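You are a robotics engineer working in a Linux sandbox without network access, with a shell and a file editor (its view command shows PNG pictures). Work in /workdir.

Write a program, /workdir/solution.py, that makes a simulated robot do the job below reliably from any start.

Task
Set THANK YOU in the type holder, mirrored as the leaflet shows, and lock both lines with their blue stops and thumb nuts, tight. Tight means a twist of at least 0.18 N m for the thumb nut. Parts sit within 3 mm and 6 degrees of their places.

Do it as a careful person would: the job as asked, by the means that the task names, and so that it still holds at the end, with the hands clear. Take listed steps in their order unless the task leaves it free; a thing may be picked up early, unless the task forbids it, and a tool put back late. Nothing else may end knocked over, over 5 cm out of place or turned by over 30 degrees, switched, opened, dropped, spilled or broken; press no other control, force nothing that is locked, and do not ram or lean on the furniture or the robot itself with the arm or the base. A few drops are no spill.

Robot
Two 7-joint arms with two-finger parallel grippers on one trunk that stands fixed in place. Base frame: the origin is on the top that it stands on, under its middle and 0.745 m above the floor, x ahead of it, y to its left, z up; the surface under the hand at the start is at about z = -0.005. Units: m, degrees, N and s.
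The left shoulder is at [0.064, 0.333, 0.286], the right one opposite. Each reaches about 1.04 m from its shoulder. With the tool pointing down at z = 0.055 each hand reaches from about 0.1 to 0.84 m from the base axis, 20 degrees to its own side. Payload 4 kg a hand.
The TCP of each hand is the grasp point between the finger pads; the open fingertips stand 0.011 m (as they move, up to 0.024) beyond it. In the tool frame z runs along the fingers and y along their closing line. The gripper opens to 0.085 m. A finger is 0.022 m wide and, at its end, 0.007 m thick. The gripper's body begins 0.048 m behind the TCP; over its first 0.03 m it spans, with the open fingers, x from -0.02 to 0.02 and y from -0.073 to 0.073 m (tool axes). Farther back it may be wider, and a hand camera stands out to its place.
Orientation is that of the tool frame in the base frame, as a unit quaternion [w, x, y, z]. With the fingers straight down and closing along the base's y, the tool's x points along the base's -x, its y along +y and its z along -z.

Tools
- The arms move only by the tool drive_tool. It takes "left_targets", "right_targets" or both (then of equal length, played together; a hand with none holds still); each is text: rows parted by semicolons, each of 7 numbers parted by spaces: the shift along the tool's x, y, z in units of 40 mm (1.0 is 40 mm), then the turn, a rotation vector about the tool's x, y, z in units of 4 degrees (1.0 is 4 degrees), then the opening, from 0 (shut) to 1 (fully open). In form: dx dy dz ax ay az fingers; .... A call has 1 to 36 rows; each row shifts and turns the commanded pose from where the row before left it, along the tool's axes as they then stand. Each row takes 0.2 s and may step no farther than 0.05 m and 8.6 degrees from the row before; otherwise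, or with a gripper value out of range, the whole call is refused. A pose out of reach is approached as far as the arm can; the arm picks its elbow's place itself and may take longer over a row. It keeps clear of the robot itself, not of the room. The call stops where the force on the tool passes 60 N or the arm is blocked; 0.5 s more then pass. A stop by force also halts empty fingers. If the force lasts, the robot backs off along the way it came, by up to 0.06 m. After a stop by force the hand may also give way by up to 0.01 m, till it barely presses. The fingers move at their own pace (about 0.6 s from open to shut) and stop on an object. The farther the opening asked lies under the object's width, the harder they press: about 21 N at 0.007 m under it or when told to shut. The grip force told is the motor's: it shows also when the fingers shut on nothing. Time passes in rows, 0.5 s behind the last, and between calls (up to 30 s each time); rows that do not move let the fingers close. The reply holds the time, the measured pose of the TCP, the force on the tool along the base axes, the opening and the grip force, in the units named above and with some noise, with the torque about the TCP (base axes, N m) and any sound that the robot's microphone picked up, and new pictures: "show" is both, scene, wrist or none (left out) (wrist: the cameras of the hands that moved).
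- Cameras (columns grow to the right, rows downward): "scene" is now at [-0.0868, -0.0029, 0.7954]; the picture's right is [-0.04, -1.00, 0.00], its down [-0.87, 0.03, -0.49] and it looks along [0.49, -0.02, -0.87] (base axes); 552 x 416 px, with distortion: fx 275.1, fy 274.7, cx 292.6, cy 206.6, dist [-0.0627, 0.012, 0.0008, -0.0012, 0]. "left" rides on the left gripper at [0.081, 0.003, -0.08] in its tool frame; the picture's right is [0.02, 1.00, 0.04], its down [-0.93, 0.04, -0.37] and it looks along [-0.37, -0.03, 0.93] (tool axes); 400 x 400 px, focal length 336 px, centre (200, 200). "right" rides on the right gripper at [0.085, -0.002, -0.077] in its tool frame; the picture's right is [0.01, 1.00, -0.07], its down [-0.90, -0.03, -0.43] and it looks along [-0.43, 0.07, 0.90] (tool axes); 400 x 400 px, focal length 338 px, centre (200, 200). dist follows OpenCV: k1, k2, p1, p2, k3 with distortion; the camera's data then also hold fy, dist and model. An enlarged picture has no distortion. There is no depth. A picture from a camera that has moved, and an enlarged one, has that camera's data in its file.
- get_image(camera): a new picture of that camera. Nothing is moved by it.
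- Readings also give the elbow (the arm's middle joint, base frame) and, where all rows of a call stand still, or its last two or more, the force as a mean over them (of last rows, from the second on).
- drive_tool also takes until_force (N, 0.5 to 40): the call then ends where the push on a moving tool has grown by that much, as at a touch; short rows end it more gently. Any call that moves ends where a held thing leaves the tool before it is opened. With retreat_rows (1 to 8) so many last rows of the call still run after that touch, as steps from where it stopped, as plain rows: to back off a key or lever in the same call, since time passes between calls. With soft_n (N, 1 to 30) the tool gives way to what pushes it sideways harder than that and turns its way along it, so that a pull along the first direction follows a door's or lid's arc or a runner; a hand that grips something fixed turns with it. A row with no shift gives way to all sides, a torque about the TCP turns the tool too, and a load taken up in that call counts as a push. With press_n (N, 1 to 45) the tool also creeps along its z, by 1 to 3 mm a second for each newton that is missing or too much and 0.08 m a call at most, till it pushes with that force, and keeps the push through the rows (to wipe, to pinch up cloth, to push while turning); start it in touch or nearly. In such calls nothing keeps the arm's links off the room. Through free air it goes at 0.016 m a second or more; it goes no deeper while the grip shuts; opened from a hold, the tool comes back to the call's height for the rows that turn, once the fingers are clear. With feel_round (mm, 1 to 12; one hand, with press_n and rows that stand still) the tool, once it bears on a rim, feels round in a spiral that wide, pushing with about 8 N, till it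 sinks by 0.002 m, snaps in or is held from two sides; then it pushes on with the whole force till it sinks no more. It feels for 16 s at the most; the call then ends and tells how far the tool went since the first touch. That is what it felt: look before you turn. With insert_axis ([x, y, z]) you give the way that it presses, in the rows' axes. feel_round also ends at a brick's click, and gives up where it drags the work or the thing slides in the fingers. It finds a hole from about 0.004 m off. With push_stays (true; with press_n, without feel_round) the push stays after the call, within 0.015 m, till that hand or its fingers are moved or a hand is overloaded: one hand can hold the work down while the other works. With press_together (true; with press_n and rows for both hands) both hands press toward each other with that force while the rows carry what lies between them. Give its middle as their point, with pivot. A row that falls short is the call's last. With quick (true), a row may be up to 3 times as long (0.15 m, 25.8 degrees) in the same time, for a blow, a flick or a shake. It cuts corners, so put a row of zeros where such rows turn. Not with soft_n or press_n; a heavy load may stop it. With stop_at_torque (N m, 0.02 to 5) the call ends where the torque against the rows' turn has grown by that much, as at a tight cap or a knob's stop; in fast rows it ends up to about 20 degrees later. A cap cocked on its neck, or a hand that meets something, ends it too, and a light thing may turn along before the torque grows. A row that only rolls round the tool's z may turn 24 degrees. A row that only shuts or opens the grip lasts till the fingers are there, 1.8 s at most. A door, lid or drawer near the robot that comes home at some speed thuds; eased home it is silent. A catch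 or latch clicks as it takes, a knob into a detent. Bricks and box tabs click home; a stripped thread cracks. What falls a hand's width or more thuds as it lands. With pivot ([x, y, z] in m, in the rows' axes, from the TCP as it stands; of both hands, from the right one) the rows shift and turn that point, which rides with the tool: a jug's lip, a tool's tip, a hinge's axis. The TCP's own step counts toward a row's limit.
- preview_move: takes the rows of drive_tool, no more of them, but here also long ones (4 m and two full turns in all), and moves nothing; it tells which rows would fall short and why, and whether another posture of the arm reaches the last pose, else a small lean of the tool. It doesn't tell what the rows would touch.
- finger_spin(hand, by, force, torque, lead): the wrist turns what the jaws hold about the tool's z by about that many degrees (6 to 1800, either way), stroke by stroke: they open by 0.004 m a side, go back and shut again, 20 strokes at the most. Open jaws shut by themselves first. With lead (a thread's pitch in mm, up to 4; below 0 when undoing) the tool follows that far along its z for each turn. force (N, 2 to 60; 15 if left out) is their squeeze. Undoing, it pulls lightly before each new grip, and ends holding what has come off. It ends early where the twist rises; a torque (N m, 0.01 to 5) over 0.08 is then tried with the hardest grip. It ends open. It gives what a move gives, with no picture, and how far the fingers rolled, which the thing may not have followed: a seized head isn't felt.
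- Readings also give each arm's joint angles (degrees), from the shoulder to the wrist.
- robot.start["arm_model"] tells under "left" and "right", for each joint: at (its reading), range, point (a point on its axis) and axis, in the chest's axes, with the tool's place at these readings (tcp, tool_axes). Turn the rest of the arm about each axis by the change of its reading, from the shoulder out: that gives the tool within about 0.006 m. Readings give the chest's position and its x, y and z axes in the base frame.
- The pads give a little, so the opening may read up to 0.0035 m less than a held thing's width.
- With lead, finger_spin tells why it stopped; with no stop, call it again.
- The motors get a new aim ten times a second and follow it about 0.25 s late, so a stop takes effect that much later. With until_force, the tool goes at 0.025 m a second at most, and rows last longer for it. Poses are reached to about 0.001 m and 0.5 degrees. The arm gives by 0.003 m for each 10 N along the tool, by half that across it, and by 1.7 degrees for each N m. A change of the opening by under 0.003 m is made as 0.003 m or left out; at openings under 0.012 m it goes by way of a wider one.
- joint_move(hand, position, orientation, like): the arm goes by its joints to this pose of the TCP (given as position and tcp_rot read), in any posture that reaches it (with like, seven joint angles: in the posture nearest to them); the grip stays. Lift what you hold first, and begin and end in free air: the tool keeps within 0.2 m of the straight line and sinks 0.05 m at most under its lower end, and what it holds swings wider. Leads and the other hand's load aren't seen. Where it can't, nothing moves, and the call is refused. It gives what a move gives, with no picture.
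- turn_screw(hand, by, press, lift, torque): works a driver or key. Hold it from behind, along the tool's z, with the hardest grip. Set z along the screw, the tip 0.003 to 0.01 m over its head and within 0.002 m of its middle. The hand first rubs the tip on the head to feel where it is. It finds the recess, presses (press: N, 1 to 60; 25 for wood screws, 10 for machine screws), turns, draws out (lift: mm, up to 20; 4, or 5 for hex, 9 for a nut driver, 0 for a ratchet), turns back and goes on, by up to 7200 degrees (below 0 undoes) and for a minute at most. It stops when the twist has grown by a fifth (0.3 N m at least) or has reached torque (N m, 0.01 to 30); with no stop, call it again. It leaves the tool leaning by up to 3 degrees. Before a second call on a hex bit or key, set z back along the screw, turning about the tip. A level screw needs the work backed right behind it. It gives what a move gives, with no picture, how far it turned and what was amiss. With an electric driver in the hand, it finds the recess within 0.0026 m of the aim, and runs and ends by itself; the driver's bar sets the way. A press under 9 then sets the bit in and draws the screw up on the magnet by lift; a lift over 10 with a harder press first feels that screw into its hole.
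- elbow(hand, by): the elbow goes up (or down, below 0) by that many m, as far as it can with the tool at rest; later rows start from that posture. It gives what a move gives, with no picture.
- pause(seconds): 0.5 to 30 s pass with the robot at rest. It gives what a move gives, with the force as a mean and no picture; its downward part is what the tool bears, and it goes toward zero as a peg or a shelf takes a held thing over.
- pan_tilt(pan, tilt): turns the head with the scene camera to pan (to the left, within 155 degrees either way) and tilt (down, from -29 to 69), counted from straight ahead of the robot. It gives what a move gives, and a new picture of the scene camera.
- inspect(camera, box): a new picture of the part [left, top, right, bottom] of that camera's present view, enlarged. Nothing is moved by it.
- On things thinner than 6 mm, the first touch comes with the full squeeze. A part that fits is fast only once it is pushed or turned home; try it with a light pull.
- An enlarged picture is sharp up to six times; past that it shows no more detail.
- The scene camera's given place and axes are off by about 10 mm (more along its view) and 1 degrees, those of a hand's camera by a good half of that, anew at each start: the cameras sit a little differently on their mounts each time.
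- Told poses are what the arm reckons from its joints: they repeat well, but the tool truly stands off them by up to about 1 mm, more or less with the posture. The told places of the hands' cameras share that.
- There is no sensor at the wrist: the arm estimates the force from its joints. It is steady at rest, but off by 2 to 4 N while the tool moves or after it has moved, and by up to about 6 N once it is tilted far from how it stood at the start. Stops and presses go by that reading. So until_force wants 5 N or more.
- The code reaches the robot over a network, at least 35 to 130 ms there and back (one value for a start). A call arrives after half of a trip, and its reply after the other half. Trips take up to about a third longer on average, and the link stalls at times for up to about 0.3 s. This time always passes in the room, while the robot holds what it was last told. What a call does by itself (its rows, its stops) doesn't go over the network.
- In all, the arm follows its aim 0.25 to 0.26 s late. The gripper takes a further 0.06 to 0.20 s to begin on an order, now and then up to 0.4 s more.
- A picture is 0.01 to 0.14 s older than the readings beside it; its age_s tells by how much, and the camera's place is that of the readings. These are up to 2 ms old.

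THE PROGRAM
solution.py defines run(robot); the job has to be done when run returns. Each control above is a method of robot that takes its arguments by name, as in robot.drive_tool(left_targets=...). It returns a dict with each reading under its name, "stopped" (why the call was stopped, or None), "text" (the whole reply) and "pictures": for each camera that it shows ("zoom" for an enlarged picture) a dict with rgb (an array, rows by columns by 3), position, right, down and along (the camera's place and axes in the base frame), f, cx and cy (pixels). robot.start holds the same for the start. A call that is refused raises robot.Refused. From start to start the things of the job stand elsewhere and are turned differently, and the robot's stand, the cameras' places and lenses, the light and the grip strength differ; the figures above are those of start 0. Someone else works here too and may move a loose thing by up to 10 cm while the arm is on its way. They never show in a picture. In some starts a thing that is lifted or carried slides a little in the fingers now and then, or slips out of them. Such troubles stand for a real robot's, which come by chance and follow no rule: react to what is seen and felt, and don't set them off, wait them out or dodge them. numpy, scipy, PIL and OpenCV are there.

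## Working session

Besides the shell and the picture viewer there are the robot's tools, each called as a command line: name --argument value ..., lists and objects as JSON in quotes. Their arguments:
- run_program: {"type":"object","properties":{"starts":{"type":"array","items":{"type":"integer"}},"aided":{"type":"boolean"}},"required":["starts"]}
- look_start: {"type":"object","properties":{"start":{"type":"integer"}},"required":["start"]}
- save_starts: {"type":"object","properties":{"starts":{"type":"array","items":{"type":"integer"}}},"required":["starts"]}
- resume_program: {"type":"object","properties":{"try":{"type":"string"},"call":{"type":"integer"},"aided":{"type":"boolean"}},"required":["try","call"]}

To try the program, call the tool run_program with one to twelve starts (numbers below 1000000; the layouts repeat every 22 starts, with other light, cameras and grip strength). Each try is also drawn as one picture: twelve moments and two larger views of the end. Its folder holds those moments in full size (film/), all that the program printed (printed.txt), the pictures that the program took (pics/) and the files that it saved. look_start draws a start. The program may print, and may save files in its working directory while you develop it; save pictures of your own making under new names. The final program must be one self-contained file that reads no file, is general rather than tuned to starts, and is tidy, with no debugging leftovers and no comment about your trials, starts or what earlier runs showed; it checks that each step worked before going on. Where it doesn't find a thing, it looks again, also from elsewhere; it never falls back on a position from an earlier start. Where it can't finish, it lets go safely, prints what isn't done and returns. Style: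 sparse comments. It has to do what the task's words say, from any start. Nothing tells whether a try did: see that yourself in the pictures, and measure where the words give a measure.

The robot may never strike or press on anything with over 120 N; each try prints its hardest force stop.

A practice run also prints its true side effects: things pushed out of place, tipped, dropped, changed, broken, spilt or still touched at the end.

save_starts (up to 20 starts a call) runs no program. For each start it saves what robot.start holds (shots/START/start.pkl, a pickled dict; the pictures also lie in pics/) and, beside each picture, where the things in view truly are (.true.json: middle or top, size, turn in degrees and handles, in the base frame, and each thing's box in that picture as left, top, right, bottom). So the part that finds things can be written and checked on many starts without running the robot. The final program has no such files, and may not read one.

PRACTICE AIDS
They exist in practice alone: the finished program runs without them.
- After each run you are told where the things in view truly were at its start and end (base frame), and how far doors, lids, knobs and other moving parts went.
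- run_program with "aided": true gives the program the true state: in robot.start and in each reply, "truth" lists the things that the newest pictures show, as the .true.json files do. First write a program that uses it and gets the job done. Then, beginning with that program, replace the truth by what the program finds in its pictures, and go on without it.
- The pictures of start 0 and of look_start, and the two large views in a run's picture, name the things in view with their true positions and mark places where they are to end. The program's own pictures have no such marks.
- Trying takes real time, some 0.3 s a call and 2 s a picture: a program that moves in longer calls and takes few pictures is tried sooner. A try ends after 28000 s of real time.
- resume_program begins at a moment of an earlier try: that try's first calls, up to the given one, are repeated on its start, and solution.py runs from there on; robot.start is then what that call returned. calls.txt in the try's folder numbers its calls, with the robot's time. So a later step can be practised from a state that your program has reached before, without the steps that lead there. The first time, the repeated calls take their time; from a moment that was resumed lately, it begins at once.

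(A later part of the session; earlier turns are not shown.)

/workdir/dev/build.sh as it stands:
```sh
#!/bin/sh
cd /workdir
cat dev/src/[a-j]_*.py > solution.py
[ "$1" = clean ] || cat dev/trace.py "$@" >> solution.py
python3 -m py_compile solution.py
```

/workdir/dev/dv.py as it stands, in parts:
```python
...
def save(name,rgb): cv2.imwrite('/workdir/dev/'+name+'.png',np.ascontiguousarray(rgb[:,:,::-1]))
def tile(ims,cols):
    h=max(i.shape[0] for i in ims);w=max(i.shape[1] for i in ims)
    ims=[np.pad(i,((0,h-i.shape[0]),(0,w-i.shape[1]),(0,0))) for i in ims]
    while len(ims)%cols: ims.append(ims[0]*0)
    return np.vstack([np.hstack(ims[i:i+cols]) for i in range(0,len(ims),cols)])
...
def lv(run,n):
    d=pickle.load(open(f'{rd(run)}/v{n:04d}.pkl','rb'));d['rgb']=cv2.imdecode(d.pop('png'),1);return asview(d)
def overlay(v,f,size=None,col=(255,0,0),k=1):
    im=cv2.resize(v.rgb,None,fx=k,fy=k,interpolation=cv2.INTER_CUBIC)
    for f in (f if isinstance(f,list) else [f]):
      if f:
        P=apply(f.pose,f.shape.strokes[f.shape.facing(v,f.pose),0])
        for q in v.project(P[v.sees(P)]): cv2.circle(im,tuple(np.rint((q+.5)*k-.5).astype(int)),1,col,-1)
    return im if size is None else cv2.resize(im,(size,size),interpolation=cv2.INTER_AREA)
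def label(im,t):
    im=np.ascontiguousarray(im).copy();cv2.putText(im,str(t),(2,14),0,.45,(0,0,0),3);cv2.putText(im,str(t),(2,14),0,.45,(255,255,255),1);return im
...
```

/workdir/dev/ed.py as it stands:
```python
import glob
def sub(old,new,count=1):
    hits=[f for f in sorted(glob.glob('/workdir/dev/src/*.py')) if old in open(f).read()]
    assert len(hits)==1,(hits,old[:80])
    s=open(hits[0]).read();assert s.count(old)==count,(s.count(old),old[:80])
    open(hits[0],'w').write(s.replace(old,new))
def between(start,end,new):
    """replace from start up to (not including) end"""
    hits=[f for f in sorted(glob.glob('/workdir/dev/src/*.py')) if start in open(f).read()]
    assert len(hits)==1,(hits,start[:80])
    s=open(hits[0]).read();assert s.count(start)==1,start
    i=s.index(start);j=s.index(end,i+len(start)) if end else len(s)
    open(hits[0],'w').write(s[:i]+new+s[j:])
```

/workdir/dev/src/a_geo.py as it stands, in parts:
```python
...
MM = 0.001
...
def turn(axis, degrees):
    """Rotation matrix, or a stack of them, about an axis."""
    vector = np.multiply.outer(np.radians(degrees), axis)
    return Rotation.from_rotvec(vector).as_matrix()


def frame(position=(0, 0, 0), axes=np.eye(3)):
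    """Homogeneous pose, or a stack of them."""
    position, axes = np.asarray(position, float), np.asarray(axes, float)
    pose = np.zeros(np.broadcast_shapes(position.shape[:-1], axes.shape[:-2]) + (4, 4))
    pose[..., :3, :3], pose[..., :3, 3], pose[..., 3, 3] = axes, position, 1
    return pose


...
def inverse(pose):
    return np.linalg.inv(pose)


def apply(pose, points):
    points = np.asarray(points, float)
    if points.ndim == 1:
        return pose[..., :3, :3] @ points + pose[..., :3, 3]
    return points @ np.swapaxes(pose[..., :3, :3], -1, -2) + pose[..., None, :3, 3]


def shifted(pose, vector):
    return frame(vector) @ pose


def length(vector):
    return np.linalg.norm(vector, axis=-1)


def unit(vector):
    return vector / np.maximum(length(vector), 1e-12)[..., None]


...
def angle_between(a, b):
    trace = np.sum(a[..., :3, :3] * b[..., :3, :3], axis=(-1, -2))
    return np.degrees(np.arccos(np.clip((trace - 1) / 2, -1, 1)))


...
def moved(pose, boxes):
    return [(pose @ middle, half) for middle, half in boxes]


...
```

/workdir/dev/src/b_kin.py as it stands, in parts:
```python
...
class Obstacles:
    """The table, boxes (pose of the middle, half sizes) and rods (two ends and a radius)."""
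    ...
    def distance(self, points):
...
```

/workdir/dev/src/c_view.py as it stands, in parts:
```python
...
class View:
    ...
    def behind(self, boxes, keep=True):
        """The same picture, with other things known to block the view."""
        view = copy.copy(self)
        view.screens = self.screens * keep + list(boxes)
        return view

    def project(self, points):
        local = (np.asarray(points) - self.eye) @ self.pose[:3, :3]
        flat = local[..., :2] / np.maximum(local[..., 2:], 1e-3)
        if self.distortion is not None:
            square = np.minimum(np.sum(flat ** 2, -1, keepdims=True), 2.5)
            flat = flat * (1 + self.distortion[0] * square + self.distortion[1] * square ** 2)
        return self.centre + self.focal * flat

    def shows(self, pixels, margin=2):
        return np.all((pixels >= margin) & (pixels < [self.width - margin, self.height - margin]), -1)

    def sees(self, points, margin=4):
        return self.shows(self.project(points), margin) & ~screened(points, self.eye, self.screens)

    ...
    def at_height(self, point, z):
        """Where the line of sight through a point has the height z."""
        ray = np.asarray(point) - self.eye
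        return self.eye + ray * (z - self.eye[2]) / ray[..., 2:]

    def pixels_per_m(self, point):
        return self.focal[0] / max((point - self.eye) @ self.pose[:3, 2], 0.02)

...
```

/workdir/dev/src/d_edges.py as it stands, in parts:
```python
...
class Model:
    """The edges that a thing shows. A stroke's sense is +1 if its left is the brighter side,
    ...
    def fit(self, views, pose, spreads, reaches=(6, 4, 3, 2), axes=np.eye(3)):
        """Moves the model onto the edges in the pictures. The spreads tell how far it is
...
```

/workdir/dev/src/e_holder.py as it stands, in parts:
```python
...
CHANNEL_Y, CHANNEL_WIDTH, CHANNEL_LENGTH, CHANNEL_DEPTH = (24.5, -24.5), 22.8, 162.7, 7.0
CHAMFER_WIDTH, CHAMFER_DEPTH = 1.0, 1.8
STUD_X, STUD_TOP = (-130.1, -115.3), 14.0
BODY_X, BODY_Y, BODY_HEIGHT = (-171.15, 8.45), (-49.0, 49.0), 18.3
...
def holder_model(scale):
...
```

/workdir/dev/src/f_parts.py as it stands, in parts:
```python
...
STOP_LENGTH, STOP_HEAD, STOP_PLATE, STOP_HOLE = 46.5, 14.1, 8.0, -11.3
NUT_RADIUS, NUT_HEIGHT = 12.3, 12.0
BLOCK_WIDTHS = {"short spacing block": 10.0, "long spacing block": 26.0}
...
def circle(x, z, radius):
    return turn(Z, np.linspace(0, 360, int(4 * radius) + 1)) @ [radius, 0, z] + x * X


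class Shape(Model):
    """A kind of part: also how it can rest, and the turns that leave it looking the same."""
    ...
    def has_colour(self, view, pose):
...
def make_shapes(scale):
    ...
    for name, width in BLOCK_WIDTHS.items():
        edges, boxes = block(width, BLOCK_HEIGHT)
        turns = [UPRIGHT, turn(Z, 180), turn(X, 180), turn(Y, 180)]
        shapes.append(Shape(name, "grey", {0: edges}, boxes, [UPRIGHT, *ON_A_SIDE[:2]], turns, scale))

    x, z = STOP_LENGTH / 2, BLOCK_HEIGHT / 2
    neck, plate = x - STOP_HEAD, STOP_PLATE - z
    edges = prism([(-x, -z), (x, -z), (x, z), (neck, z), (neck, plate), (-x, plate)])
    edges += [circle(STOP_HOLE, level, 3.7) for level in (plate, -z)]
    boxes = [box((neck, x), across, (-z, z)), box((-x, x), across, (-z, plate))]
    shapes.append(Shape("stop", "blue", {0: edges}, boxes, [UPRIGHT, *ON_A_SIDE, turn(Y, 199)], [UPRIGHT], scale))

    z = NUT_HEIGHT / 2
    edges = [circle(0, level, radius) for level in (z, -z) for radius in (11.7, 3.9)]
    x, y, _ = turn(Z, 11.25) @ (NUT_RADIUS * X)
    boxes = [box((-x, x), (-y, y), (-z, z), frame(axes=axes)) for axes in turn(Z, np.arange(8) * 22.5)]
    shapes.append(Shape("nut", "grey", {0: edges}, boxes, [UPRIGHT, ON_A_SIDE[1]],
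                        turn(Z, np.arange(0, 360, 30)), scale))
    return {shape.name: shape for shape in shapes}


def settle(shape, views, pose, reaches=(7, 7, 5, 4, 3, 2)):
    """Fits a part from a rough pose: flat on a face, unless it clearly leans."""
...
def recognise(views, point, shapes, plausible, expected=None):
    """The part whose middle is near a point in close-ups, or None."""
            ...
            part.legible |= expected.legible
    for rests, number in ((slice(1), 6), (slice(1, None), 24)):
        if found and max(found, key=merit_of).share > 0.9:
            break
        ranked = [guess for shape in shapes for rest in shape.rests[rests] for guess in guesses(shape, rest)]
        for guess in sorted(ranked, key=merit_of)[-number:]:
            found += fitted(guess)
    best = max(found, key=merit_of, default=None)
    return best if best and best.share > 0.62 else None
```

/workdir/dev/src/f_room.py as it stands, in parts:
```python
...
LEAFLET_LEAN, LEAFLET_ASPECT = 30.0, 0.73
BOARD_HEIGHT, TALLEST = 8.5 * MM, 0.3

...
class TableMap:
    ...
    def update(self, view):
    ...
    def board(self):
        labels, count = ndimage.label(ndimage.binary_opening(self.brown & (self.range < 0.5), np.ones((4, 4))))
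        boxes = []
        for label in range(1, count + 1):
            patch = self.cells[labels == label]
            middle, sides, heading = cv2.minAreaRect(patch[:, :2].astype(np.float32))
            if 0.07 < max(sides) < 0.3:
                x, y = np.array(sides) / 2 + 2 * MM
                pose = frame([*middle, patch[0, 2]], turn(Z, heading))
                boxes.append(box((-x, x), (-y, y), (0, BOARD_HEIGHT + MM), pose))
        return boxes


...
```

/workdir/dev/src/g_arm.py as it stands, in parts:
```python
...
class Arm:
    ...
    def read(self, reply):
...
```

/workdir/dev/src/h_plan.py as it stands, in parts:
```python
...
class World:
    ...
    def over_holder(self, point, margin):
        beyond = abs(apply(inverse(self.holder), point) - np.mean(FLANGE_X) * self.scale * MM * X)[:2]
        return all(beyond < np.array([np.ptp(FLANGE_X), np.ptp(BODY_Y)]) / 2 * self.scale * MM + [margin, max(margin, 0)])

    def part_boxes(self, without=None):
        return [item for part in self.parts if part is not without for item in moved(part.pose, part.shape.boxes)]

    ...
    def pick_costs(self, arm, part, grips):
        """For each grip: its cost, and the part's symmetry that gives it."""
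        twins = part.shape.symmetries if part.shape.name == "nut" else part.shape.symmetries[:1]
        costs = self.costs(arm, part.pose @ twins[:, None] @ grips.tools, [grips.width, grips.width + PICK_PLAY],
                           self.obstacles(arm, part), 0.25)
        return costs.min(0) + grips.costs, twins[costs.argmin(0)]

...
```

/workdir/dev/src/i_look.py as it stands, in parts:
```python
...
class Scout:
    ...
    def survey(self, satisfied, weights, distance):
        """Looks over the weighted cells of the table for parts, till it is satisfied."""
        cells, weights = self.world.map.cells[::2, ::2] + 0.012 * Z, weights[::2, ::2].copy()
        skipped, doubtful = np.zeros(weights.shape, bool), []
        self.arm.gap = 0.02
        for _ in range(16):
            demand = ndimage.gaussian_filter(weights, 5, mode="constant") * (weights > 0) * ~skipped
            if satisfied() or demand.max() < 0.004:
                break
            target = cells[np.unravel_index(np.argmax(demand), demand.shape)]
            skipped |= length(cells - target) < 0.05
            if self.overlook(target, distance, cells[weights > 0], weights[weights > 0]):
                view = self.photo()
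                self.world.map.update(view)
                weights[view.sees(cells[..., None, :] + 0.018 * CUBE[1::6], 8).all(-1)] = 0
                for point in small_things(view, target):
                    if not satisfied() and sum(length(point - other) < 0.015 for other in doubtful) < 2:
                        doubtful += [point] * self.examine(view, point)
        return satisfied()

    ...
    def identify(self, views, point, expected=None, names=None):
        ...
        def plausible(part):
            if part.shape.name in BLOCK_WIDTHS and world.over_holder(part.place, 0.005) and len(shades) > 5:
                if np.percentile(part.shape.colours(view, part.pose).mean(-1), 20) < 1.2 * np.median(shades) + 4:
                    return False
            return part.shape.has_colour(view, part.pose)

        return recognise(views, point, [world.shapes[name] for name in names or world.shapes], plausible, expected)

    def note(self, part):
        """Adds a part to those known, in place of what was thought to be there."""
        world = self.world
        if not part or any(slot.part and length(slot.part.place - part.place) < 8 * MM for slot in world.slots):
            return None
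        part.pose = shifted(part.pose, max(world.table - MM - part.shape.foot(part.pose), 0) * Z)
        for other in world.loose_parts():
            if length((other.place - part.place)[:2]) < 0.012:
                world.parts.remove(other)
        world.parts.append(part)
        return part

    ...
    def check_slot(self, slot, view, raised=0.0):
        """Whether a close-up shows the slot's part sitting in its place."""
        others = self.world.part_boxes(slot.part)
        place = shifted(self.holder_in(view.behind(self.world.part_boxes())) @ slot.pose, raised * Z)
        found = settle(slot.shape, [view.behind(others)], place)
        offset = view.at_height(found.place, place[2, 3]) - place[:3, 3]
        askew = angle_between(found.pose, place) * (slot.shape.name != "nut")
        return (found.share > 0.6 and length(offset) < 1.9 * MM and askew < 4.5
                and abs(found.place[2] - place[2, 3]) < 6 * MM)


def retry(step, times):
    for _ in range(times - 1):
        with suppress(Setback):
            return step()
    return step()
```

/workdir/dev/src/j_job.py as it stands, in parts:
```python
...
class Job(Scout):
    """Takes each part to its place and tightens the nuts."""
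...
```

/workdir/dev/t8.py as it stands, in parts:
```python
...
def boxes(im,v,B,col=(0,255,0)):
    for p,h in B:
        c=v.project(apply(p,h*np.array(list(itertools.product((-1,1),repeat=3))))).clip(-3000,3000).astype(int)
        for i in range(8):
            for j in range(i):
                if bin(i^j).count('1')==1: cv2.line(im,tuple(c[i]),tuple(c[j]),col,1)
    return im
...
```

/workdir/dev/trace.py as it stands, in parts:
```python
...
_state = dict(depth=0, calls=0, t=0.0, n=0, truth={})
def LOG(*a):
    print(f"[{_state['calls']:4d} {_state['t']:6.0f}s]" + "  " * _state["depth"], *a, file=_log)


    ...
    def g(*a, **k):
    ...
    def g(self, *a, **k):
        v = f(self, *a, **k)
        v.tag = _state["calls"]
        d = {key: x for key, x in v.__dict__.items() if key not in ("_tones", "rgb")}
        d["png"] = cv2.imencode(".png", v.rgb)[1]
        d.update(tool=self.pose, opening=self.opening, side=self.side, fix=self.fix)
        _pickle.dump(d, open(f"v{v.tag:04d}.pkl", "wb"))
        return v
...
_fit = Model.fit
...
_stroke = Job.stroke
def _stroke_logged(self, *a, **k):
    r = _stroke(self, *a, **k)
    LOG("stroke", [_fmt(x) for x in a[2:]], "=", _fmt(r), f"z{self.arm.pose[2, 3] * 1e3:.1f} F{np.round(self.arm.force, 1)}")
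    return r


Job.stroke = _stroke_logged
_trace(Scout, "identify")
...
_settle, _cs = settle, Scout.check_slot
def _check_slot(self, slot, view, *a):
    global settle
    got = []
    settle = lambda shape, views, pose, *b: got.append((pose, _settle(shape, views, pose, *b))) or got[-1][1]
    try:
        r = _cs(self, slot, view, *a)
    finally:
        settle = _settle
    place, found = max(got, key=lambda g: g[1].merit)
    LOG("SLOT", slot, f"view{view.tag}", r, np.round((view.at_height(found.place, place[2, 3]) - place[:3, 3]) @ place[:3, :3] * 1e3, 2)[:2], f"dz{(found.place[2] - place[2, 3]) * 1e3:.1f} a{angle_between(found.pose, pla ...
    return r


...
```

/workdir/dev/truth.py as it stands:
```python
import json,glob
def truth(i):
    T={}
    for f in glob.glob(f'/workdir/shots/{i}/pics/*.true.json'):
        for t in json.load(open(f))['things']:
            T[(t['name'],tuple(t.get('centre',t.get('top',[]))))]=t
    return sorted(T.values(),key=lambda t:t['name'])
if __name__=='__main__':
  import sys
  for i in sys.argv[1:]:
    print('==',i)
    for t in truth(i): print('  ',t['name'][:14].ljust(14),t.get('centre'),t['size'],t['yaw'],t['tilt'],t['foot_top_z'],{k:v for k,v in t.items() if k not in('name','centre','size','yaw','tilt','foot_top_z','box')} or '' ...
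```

View /workdir/dev/a.png

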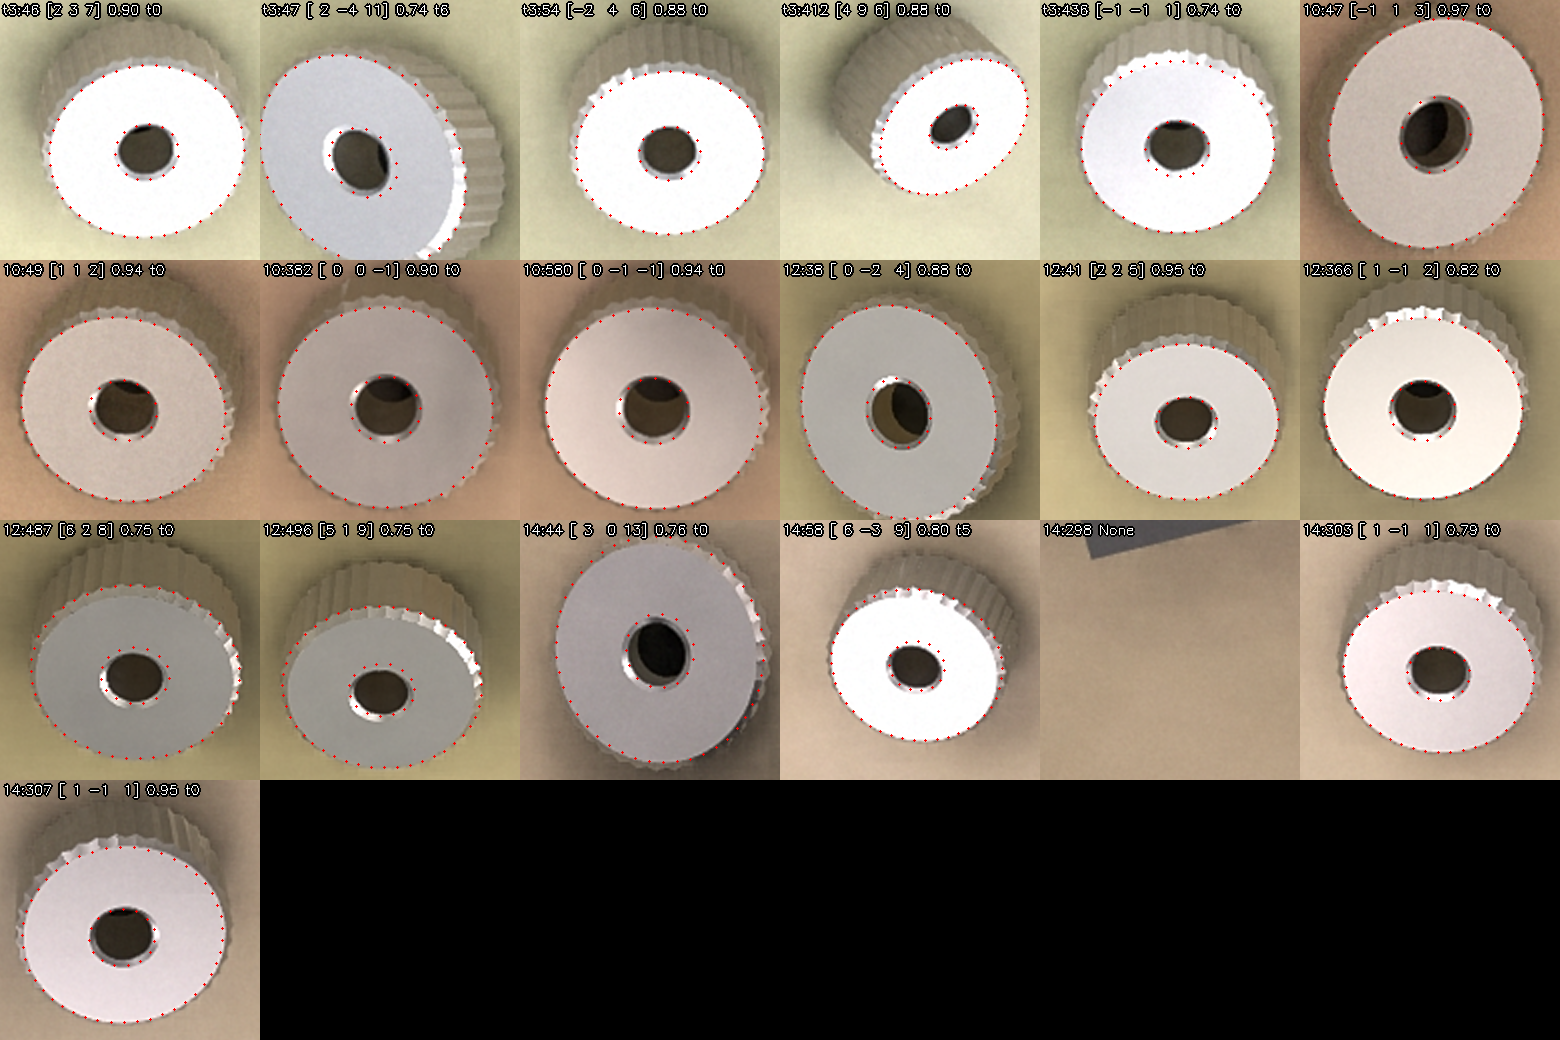

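```bash
cd /workdir && cat > dev/a.py <<'E'
from truth import truth
for i in range(22):
    T=truth(i) or truth(i+22);d={}
    for t in T: d.setdefault(t['name'][:9],[round(x*1e3) for x in t['size']])
    print(i,*[d.get(k) for k in('thumb nut','end stop','long spac','short spa','letter a ','type boar')])
E
python3 dev/a.py; for s in 3 10 12 14; do grep -o 'calibrate = [0-9.]*' runs/020_start$s/log.txt; awk '/advance\(the nut/{f=1} f' runs/020_start$s/log.txt | grep '< pick' | grep -o 'open.*' | tr '\n' ' '; done; sed -n '/^def run/,$p' runs/016_start0/solution.py
```

```text
0 [25, 24, 12] [47, 21, 19] [26, 21, 19] [10, 21, 19] [19, 21, 24] [196, 115, 8]
1 [24, 22, 11] [43, 20, 18] None [9, 20, 18] [18, 20, 22] [185, 120, 8]
2 [25, 24, 12] [47, 22, 19] [26, 22, 19] [10, 22, 19] [19, 22, 24] [193, 124, 8]
3 [23, 22, 11] [43, 20, 18] [24, 20, 18] [9, 20, 18] [17, 20, 22] [196, 120, 8]
4 [25, 24, 12] [47, 21, 19] [26, 21, 19] [10, 21, 19] [19, 21, 24] [177, 115, 8]
5 [25, 23, 12] [45, 21, 19] [25, 21, 19] [10, 21, 19] None [198, 114, 8]
6 [24, 23, 12] [45, 21, 18] [25, 21, 18] [10, 21, 18] [18, 21, 23] [179, 121, 8]
7 [25, 24, 12] [46, 21, 19] [26, 21, 19] None [19, 21, 23] [176, 125, 8]
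8 [26, 24, 12] [47, 22, 19] [26, 22, 19] None [19, 22, 24] [189, 116, 9]
9 [25, 24, 12] [46, 21, 19] [26, 21, 19] None [19, 21, 24] [177, 114, 8]
10 [26, 24, 12] [47, 22, 20] [26, 22, 20] [10, 22, 20] [19, 22, 24] [189, 127, 8]
11 [24, 23, 12] [45, 21, 19] [25, 21, 19] [10, 21, 19] [18, 21, 23] None
12 [24, 23, 11] [44, 20, 18] [25, 20, 18] [10, 20, 18] [18, 20, 22] None
13 [25, 24, 12] [46, 21, 19] [26, 21, 19] [10, 21, 19] [18, 21, 23] [198, 118, 8]
14 [24, 23, 11] [44, 20, 18] [24, 20, 18] [9, 20, 18] [18, 20, 22] [193, 111, 8]
15 [23, 22, 11] [43, 20, 18] [24, 20, 18] [9, 20, 18] [17, 20, 22] [204, 116, 8]
16 [23, 22, 11] [42, 20, 18] [24, 20, 18] [9, 20, 18] [17, 20, 22] [176, 129, 7]
17 [25, 24, 12] [46, 21, 19] [26, 21, 19] [10, 21, 19] [19, 21, 23] None
18 [23, 22, 11] [43, 20, 18] [24, 20, 18] [9, 20, 18] [17, 20, 22] [180, 121, 8]
19 [23, 22, 11] [42, 20, 18] [24, 20, 18] [9, 20, 18] [17, 20, 22] [181, 123, 8]
20 [23, 22, 11] [43, 20, 18] [24, 20, 18] [9, 20, 18] [17, 20, 22] [189, 122, 9]
21 [24, 23, 12] [44, 20, 18] [25, 20, 18] [10, 20, 18] [18, 20, 22] [205, 125, 8]
calibrate = 0.9167
calibrate = 1.008
calibrate = 1.008
open25.6  open25.6  open25.6  open24.5  open24.5  open24.5  open24.5  open24.5  open24.5  open24.5  open24.5  calibrate = 0.9336
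open22.9  open22.9  open22.9  open22.9  open22.9  calibrate = 0.9317
open23.2  open22.8  open22.3  open22.3  open22.3  open22.3  def run(robot):
    print('arm_model' in robot.start)
    robot.start.setdefault('arm_model',{k:{'point':[[0.06,y,0]]} for k,y in(('left',.33),('right',-.33))})
    J,a=setup(robot)
    od=robot.drive_tool
    def dt(**k):
        r=od(**k);x=[l for l in r['text'].split('\n') if not l.startswith(('left','right','chest','head','time'))]
        if x: print(x)
        a.t=r['time_s'];return r
    a.robot=type('R',(),dict(drive_tool=staticmethod(dt),inspect=staticmethod(robot.inspect)))

    z=28.7;a.gap=0.031
    for i,th in enumerate((2,3,4,6,8,10,10,15,20,30,45,45,45,45)):
        a.drive([hp(-116.3,-24.5,z,22)],swing=8,touching=True);m0=a.torque[2];a.set_gap(0,True);m1=a.torque[2];a0=bearing((inverse(H)@a.pose)[:3,0])
        a.drive([hp(-116.3,-24.5,z,22-th)],swing=3,touching=True);m2=a.torque[2];f=a.force;ang=bearing((inverse(H)@a.pose)[:3,0])
        a.set_gap(0.031,True)
        T=[t for t in robot.get_image(camera='left')['truth'] if t['name']=='thumb nut' and t['centre'][2]>0.01]
        print(th,m0,m1,m2,a.torque[2],'d',round(m2-a.torque[2],2),(f-a.force).round(0),round(a0-ang,1),[(t['yaw'],t['foot_top_z']) for t in T])
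    a.drive([shifted(a.aim,0.06*Z)])
```

```bash
cd /workdir && cat > dev/a.py <<'E'
__name__='x';exec(open('/workdir/dev/nuts.py').read())
ims=[]
for run,ns,p,sc,t in cases:
    if ns[0] not in (436,382,580,366,487,307): continue
    v=lv(run,ns[0]);M=Model({1:[circle(0,5.5,3.15)[::-1]]},.5,sc)
    b=max((M.fit([v],frame(t+np.array([x,y,0])*MM),[2,2,0,0,0,0]) for x in(-2,-1,0,1,2) for y in (-2,-1,0,1,2)),key=merit_of)
    im=cv2.resize(v.rgb,None,fx=4,fy=4,interpolation=cv2.INTER_CUBIC)
    for z,r,c in ((5.5,3.15,(255,0,0)),(6,3.7,(0,0,255)),(6,11.3,(255,0,0)),(5.2,12.1,(0,200,0)),(-5.2,12.1,(0,0,255))):
        for q in v.project(apply(b.pose,circle(0,z,r)*sc*MM)): cv2.circle(im,tuple(np.rint((q+.5)*4-.5).astype(int)),2,c,-1)
    c=(v.project(b.place)*4).astype(int);ims.append(label(im[c[1]-260:c[1]+260,c[0]-250:c[0]+250],f'{sc} {np.round((b.place-t)*1e3,1)} {b.share:.2f}'))
save('a',tile(ims,3))
E
python3 dev/a.py
```

```text
(no output)
```

View /workdir/dev/a.png

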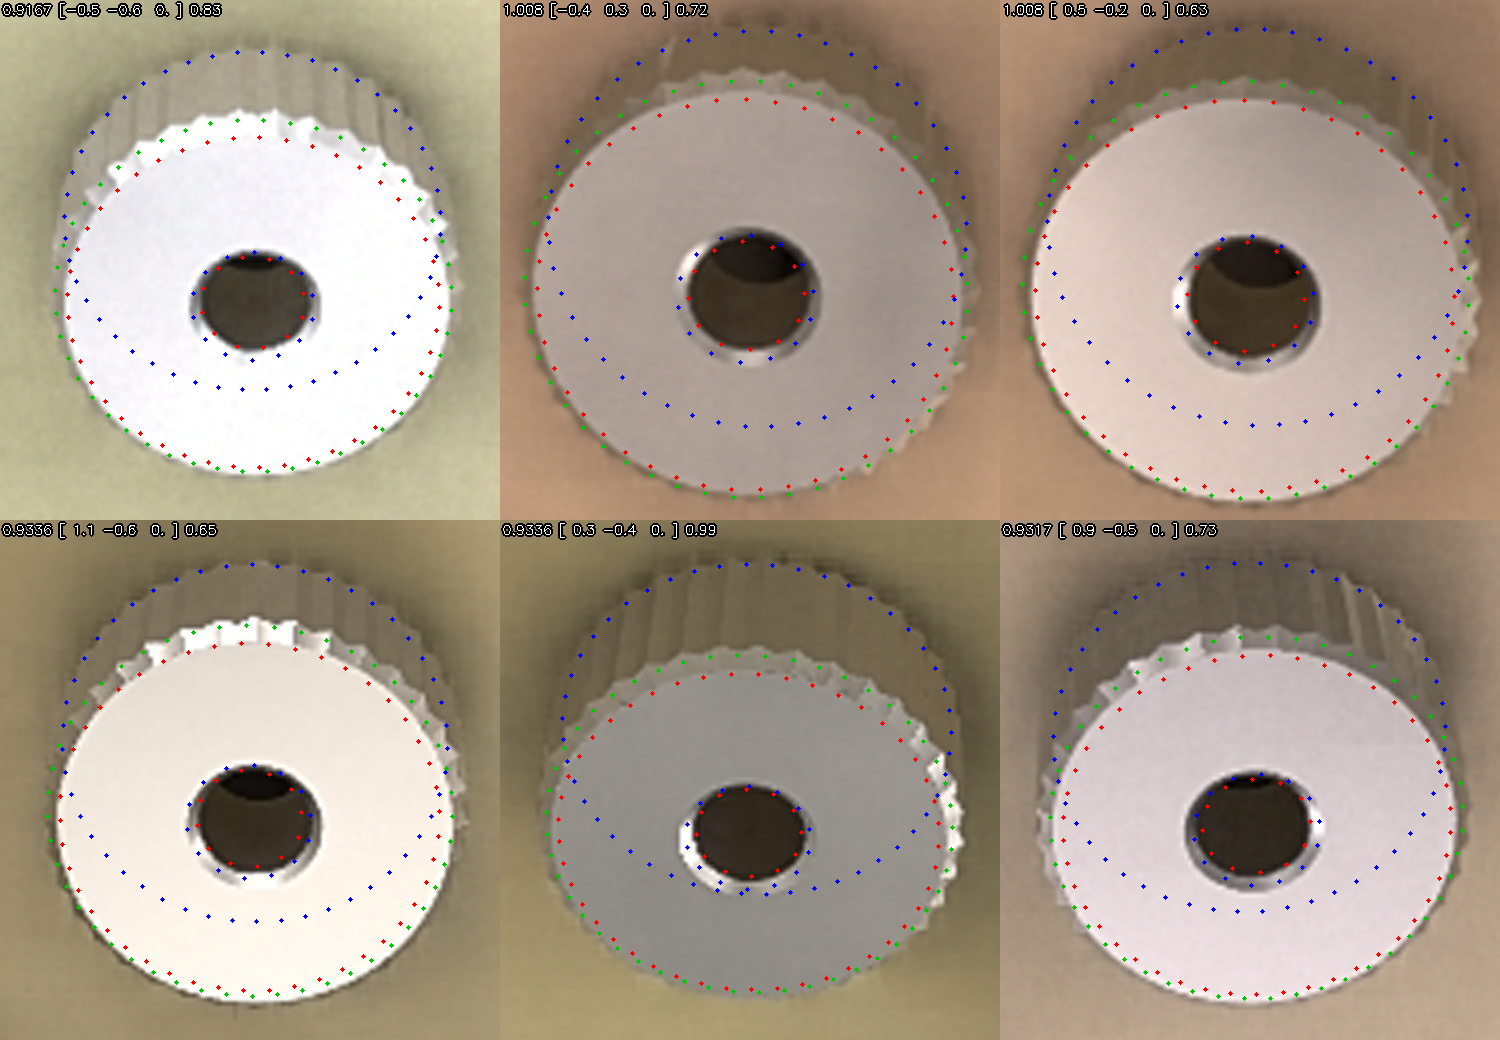

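```bash
cd /workdir && cat > dev/e.py <<'E'
from ed import *
between('''    edges = [circle(0, level, radius) for level in (z, -z)''','''    x, y, _ = turn(Z, 11.25)''','''    edges = [circle(0, side * level, radius) for side in (1, -1) for level, radius in ((z, 11.55), (z - 0.9, NUT_RADIUS))]
    bore = [circle(0, z, 3.45), circle(0, -z, 3.45)[::-1]]
''')
sub('''Shape("nut", "grey", {0: edges}, boxes''','''Shape("nut", "grey", {0: edges, -1: 2 * bore}, boxes''')
sub('''turn(Z, np.arange(0, 360, 30)), scale))''','''turn(Z, np.arange(0, 360, 45)), scale))''')
sub('''NUT_RADIUS, NUT_HEIGHT = 12.3, 12.0''','''NUT_RADIUS, NUT_HEIGHT = 12.35, 12.0''')
E
python3 dev/e.py; python3 dev/nuts.py; cat > dev/a.py <<'E'
exec(open('/workdir/dev/dv.py').read())
import re
ims=[]
for run in ('runs/020_start3','runs/020_start10','runs/020_start12','runs/020_start14'):
    log=open(run+'/log.txt').read();m=re.search(r'calibrate = ([\d.]+).*pose\[([^\]]*)\]h([-\d.]+)',log);sc=float(m[1]);H=frame(np.array(m[2].split(),float)*MM,turn(Z,float(m[3])));S=make_shapes(sc);HM=holder_model(sc)
    # stop hole
    o=[]
    for m in re.finditer(r'identify\(\[view(\d+), view(\d+)\].* = <stop \[([^\]]*)\] yaw([-\d.]+) tilt0',log):
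        for n in m[1],m[2]:
            v=lv(run,int(n));b=S['stop'].fit([v],frame(np.array(m[3].split(),float)*MM,turn(Z,float(m[4]))),[2,2,0,0,0,2])
            best=max((Model({0:[circle(STOP_HOLE,-1.5,r)]},.5,sc).fit([v],b.pose,[1,1,0,0,0,0],(3,2)) for r in (3.5,3.7,3.9,4.1)),key=merit_of)
            o.append((round(apply(inverse(b.pose),best.place)[0]*1e3/sc,2),round(np.ptp(best.shape.strokes[:,0,1])/2/sc*1e3,1)))
    print(run,np.array(o).T)
    c=(v.project(b.place)*2).astype(int);ims.append(overlay(v,b,k=2)[c[1]-200:c[1]+200,c[0]-130:c[0]+130])
    # studs
    for line in (0,1):
        tip=np.array([STUD_X[line],CHANNEL_Y[line],STUD_TOP])*sc*MM;A=[];B=[]
        for f in sorted(glob.glob(run+'/v0[012]*.pkl')):
            v=lv(run,int(f[-8:-4]))
            if v.pixels_per_m(apply(H,tip))<2500 or not v.shows(v.project(apply(H,tip)),15) or not v.behind([],False).sees(apply(H,tip)[None])[0]: continue
            Hv=HM.fit([v],H,[1.5,1.5,.1,0,0,.1]).pose;M=Model({0:[circle(0,0,2)]},.3,sc)
            r=max((M.fit([v.behind([],False)],Hv@frame(tip+np.array([x,y,0])*MM),[1,1,0,0,0,0],(3,2)) for x in(-2,-1,0,1) for y in(-.6,.6)),key=merit_of)
            if r.share>.85:
                e=apply(inverse(Hv),v.eye);d=unit(apply(inverse(Hv),r.place)-e);P=np.eye(3)-np.outer(d,d);A.append(P);B.append(P@e)
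                last=v,r
        if A:
            A=np.vstack(A);B=np.hstack(B);x=least_squares(lambda p:(A@p-B)*1e3,tip,loss='cauchy',f_scale=.15,x_scale=1e-3).x;print(line,len(B)//3,x*1e3/sc)
    v,r=last;c=(v.project(r.place)*4).astype(int).clip(130,1470);ims.append(overlay(v,r,k=4)[c[1]-130:c[1]+130,c[0]-65:c[0]+65])
save('b',np.hstack([np.pad(i,((0,400-i.shape[0]),(0,0),(0,0))) for i in ims]))
E
python3 dev/a.py; python3 -c "
import cv2,numpy as np
a=cv2.imread('dev/a.png')[:780];b=cv2.imread('dev/b.png');cv2.imwrite('dev/a.png',np.vstack([a,b[:,:1560]]))"
```

```text
runs/020_start3 [[ 0.04  0.03 -0.18 -0.39 -0.05 -0.01]
 [ 3.6   3.9   4.    4.    3.9   3.9 ]]
0 4 [-131.6641   24.452    12.1996]
1 6 [-116.2815  -24.4311   12.2273]
runs/020_start10 [[0.11 0.09 0.11 0.06 0.02 0.01]
 [3.9  3.9  3.9  3.9  3.9  3.6 ]]
0 6 [-131.5181   24.645    11.7072]
1 3 [-115.3351  -24.2718   12.6   ]
runs/020_start12 [[-0.05 -0.12 -0.19 -0.13 -0.04 -0.09]
 [ 3.9   3.9   3.6   3.9   3.9   3.9 ]]
0 3 [-134.6845   24.4984    8.3101]
1 4 [-116.1433  -24.5148   11.7626]
runs/020_start14 [[-0.05 -0.07  0.11 -0.16 -0.45  0.2 ]
 [ 3.9   3.9   3.9   3.6   3.9   3.6 ]]
0 7 [-131.6239   24.648    12.2418]
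1 7 [-116.3235  -24.3817   12.1696]
```

View /workdir/dev/a.png

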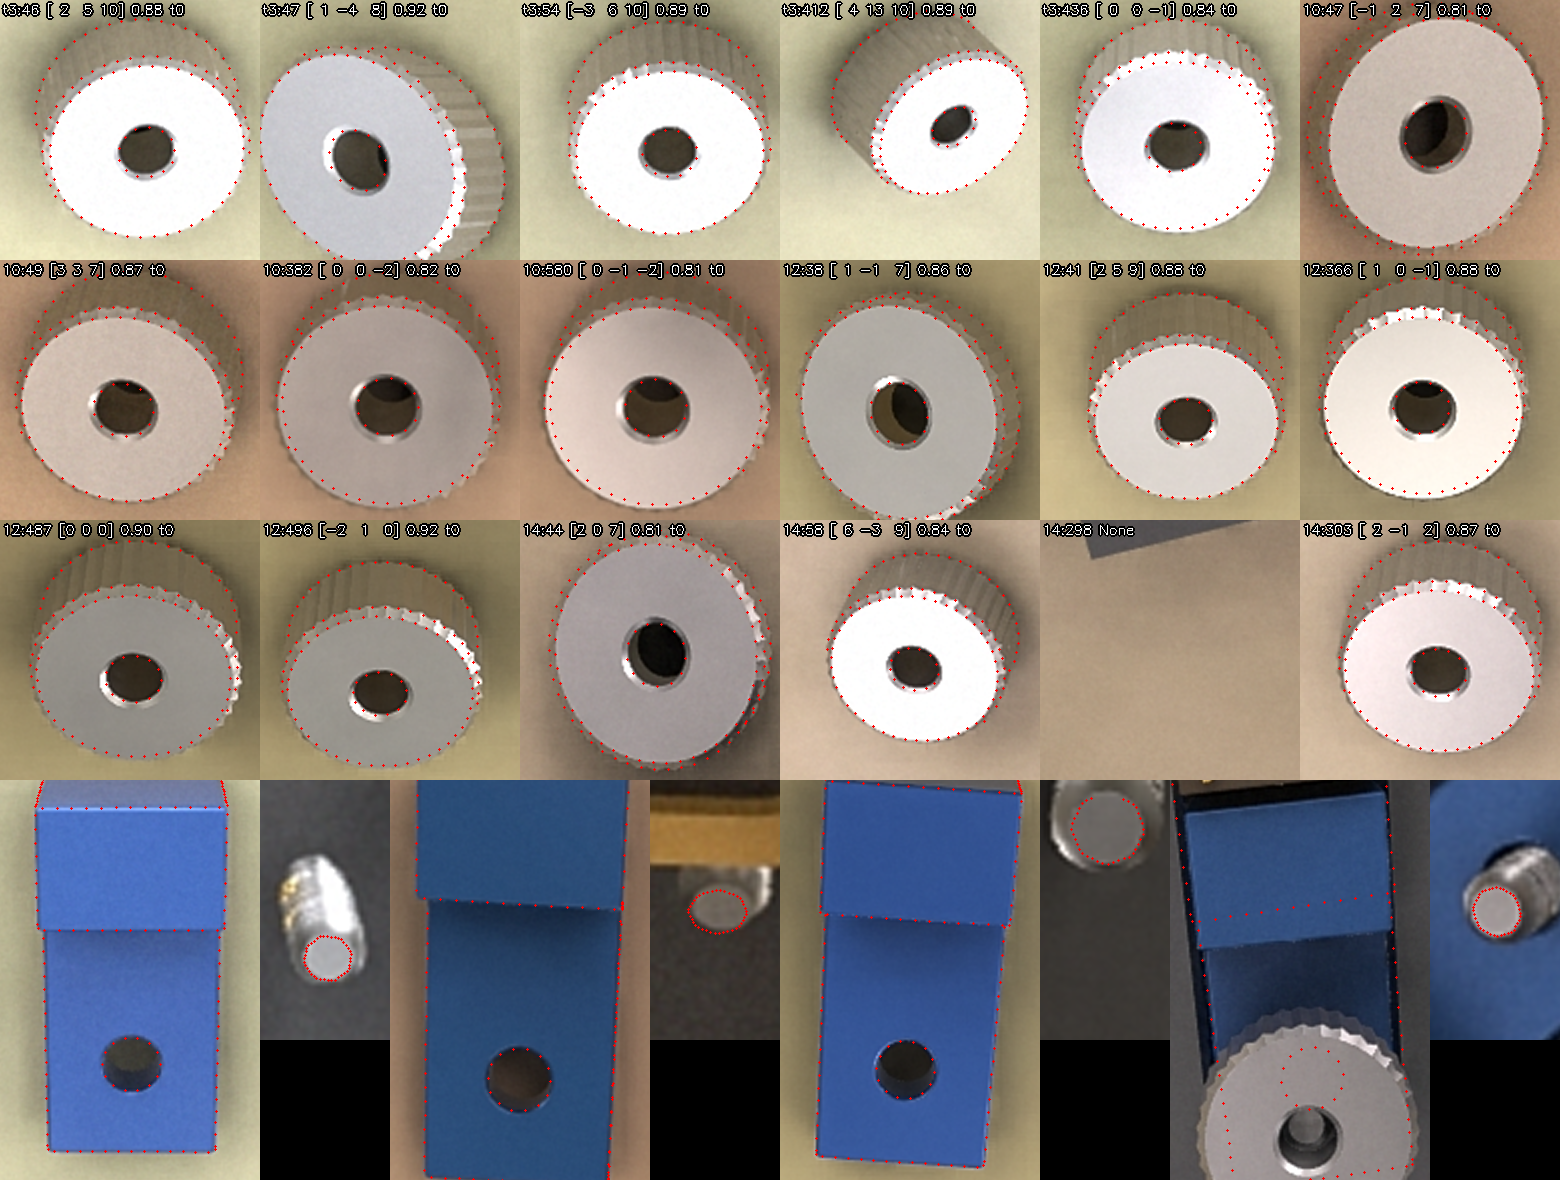

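```bash
cd /workdir && cat > dev/e.py <<'E'
from ed import *
sub('((z, 11.55), (z - 0.9, NUT_RADIUS))','((z, 11.7), (z - 0.9, 12.5))')
sub('STUD_X, STUD_TOP = (-130.1, -115.3), 14.0','STUD_X, STUD_TOP = (-131.6, -116.3), 12.2')
sub('circle(STOP_HOLE, level, 3.7)','circle(STOP_HOLE, level, 3.8)')
sub('''            return part.shape.has_colour(view, part.pose)

        return recognise(views, point, [world.shapes[name] for name in names or world.shapes], plausible, expected)
''','''            return part.shape.has_colour(view, part.pose)

        part = recognise(views, point, [world.shapes[name] for name in names or world.shapes], plausible, expected)
        if part:
            part.pose = world.grounded(part, view, 3 * MM if len(views) > 1 else 12 * MM)
            if Obstacles(-1, moved(world.holder, world.holder_model.boxes[:-2])).distance(part.place) < MM:
                return None
        return part
''')
sub('''    def part_boxes(self''','''    def grounded(self, part, view, doubt):
        """A part's pose, moved along the line of sight onto the nearest thing that could bear it."""
        foot, poses = part.shape.foot(part.pose), []
        top, board = self.holder[2, 3], Obstacles(-1, self.board)
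        for level, bears in ((self.table, lambda place: True),
                             (self.table + BOARD_HEIGHT, lambda place: board.distance(place) < 0.022),
                             (top, lambda place: self.over_holder(place, 0)),
                             (top - CHANNEL_DEPTH * self.scale * MM, lambda place: self.over_holder(place, 0))):
            place = view.at_height(part.place, part.place[2] + level - foot)
            if bears(place) and abs(level - max(foot, self.table)) < doubt:
                poses.append(frame(place, part.pose[:3, :3]))
        return min(poses, key=lambda pose: abs(pose[2, 3] - part.place[2]), default=part.pose)

    def part_boxes(self''')
sub('BOARD_HEIGHT, TALLEST = 8.5 * MM','BOARD_HEIGHT, TALLEST = 8 * MM')
sub('(0, BOARD_HEIGHT + MM)','(0, BOARD_HEIGHT + 1.5 * MM)')
sub('''        part.pose = shifted(part.pose, max(world.table - MM - part.shape.foot(part.pose), 0) * Z)
''','')
sub('''                self.world.map.update(view)
''','''                self.world.map.update(view)
                self.world.board = self.world.map.board()
''')
sub('''if best and best.share > 0.62 else''','''if best and best.share > 0.62 and best.merit > 24 * len(views) else''')
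between('''        found = settle(slot.shape, [view.behind(others)], place)''','''

def retry''','''        starts = [shifted(place, shift * MM * place[:3, 0]) for shift in (0, -1.2, 1.2)]
        found = max((slot.shape.fit([view.behind(others)], start, [2, 2, 0.1, 0.2, 0.2, 4]) for start in starts),
                    key=merit_of)
        askew = angle_between(found.pose, place) * (slot.shape.name != "nut")
        return found.share > 0.55 and length(found.place - place[:3, 3]) < 1.9 * MM and askew < 4.5
''')
sub('''twins = part.shape.symmetries if part.shape.name == "nut" else part.shape.symmetries[:1]''','''twins = part.shape.symmetries[:4 if part.shape.name == "nut" else 1]''')
E
python3 dev/e.py
python3 - <<'E'
s=open('/workdir/dev/trace.py').read()
i=s.index('    global settle');j=s.index('    LOG("SLOT"')
s=s[:i]+'''    got = []
    slot.shape.fit = lambda views, pose, *b: got.append((pose, _fit(slot.shape, views, pose, *b))) or got[-1][1]
    try:
        r = _cs(self, slot, view, *a)
    finally:
        del slot.shape.fit
    place, found = got[0][0], max(got, key=lambda g: g[1].merit)[1]
'''+s[j:]
s=s.replace('''    r = _stroke(self, *a, **k)
''','''    _state["tw"] = []
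    r = _stroke(self, *a, **k)
    (f0, t0), (f1, t1) = _state["tw"][-2:]
''').replace('''F{np.round(self.arm.force, 1)}")
    return r


Job.stroke''','''dF{np.round((f0 - f1) @ self.arm.pose[:3, :3], 1)} dT{np.round(t0 - t1, 2)} c{np.round(a[0][:3, 3] * 1e3, 1)}")
    return r


_twist = Job.twist


def _twist_logged(self, *a):
    r = _twist(self, *a)
    _state.setdefault("tw", []).append((self.arm.force, self.arm.torque))
    return r


Job.twist = _twist_logged
Job.stroke''')
open('/workdir/dev/trace.py','w').write(s)
E
dev/build.sh; awk '/advance\(the nut/{f=1} f' runs/020_start12/log.txt | grep -E 'SLOT|tighten|lower|!!|audit' | grep -v '< advance' | cut -c1-150 | grep -vE 'SLOT the (short|long|[A-Z] )' | head -40
```

```text
[ 375    714s]     lower(pose[ 335.  -333.6   41.3]h-48.3l0.0, 0.0042, True) = True at pose[ 334.5 -333.3   48. ]h-48.5l0.4 F[0.5 0.7 2.1] open22.9 
[ 378    717s]     SLOT the nut of line 1 view378 False [-1.91  0.2 ] dz3.8 a8.1 s0.78
[ 391    754s]     lower(pose[ 335.9 -334.6   44.7]h-48.3l0.3, 0.0042, True) = False at pose[ 336.4 -334.5   55.7]h-48.0l0.3 F[-0.7  0.6  1. ] open22.
[ 396    760s]     lower(pose[ 335.1 -333.8   44.6]h-48.3l0.2, 0.0042, True) = True at pose[ 335.2 -333.6   50.1]h-47.9l0.2 F[-1.1 -1.4  2. ] open22.9
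[ 399    763s]     SLOT the nut of line 1 view399 False [-1.9   0.23] dz4.2 a7.8 s0.75
[ 412    799s]     lower(pose[ 334.3 -333.2   43.1]h-48.3l0.2, 0.0042, True) = False at pose[ 335.  -333.5   54.4]h-48.2l0.2 F[-1.5 -1.2  0.9] open22.
[ 417    806s]     lower(pose[ 333.7 -332.3   43.3]h-48.3l0.1, 0.0042, True) = True at pose[ 333.7 -332.4   49.3]h-48.2l0.2 F[-1.2 -0.6  2.2] open22.9
[ 420    809s]     SLOT the nut of line 1 view420 True [-1.86  0.21] dz4.0 a8.0 s0.77
[ 420    809s] tighten(the nut of line 1)
[ 483    910s] < tighten = True  (2.3s)
[ 490    940s]   < pick !! Setback the nut is not between the fingers
[ 499    971s]   < pick !! Setback the nut is not between the fingers
[ 508   1003s]   < pick !! Setback the nut is not between the fingers
[ 517   1036s]   < pick !! Setback stopped in row 1 (right hand): the force on the tool passed its limit at 60 N (the readings are from after the stop
[ 526   1068s]   < pick !! Setback the nut is not between the fingers
[ 541   1130s]     lower(pose[ 311.9 -376.6   45.1]h-48.3l9.7, 0.0042, True) = True at pose[ 311.3 -376.1   49.9]h-48.7l9.9 F[-1.4  1.2  1.4] open22.9
[ 544   1133s]     SLOT the nut of line 2 view544 False [-0.48 -0.2 ] dz9.4 a0.0 s0.77
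[ 557   1175s]     lower(pose[ 312.6 -377.4   43.4]h-48.2l0.2, 0.0042, True) = True at pose[ 312.1 -377.2   49.3]h-48.4l0.1 F[ 0.  -0.2  0.9] open22.9
[ 560   1178s]     SLOT the nut of line 2 view560 True [-0.97 -0.04] dz5.9 a5.3 s0.81
[ 560   1178s] tighten(the nut of line 2)
[1057   1923s] < tighten = True  (3.8s)
[1057   1923s] audit()
[1061   1930s]   SLOT the stop of line 1 view1061 True [-0.53 -0.22] dz1.8 a0.3 s0.95
[1061   1930s]   SLOT the stop of line 2 view1061 True [0.06 0.02] dz1.0 a0.4 s0.98
[1061   1930s]   SLOT the nut of line 1 view1061 False [-2.76  0.69] dz9.1 a12.6 s0.87
[1061   1930s]   SLOT the nut of line 2 view1061 False [-0.25 -0.36] dz10.0 a0.0 s0.82
[1063   1934s]   SLOT the nut of line 1 view1063 False [-0.96  0.48] dz6.1 a0.0 s0.78
[1063   1934s]   SLOT the nut of line 2 view1063 False [-0.45 -0.2 ] dz6.1 a0.0 s0.87
[1065   1938s]   SLOT the nut of line 1 view1065 False [-2.8   0.85] dz8.1 a11.2 s0.90
[1065   1938s]   SLOT the nut of line 2 view1065 False [-0.27 -0.34] dz9.9 a0.0 s0.82
[1065   1938s] < audit = False  (7.4s)
[1065   1938s]   choose_plan(the nut of line 1) !! Unfinished no hand can get to the place of the nut of line 1
```

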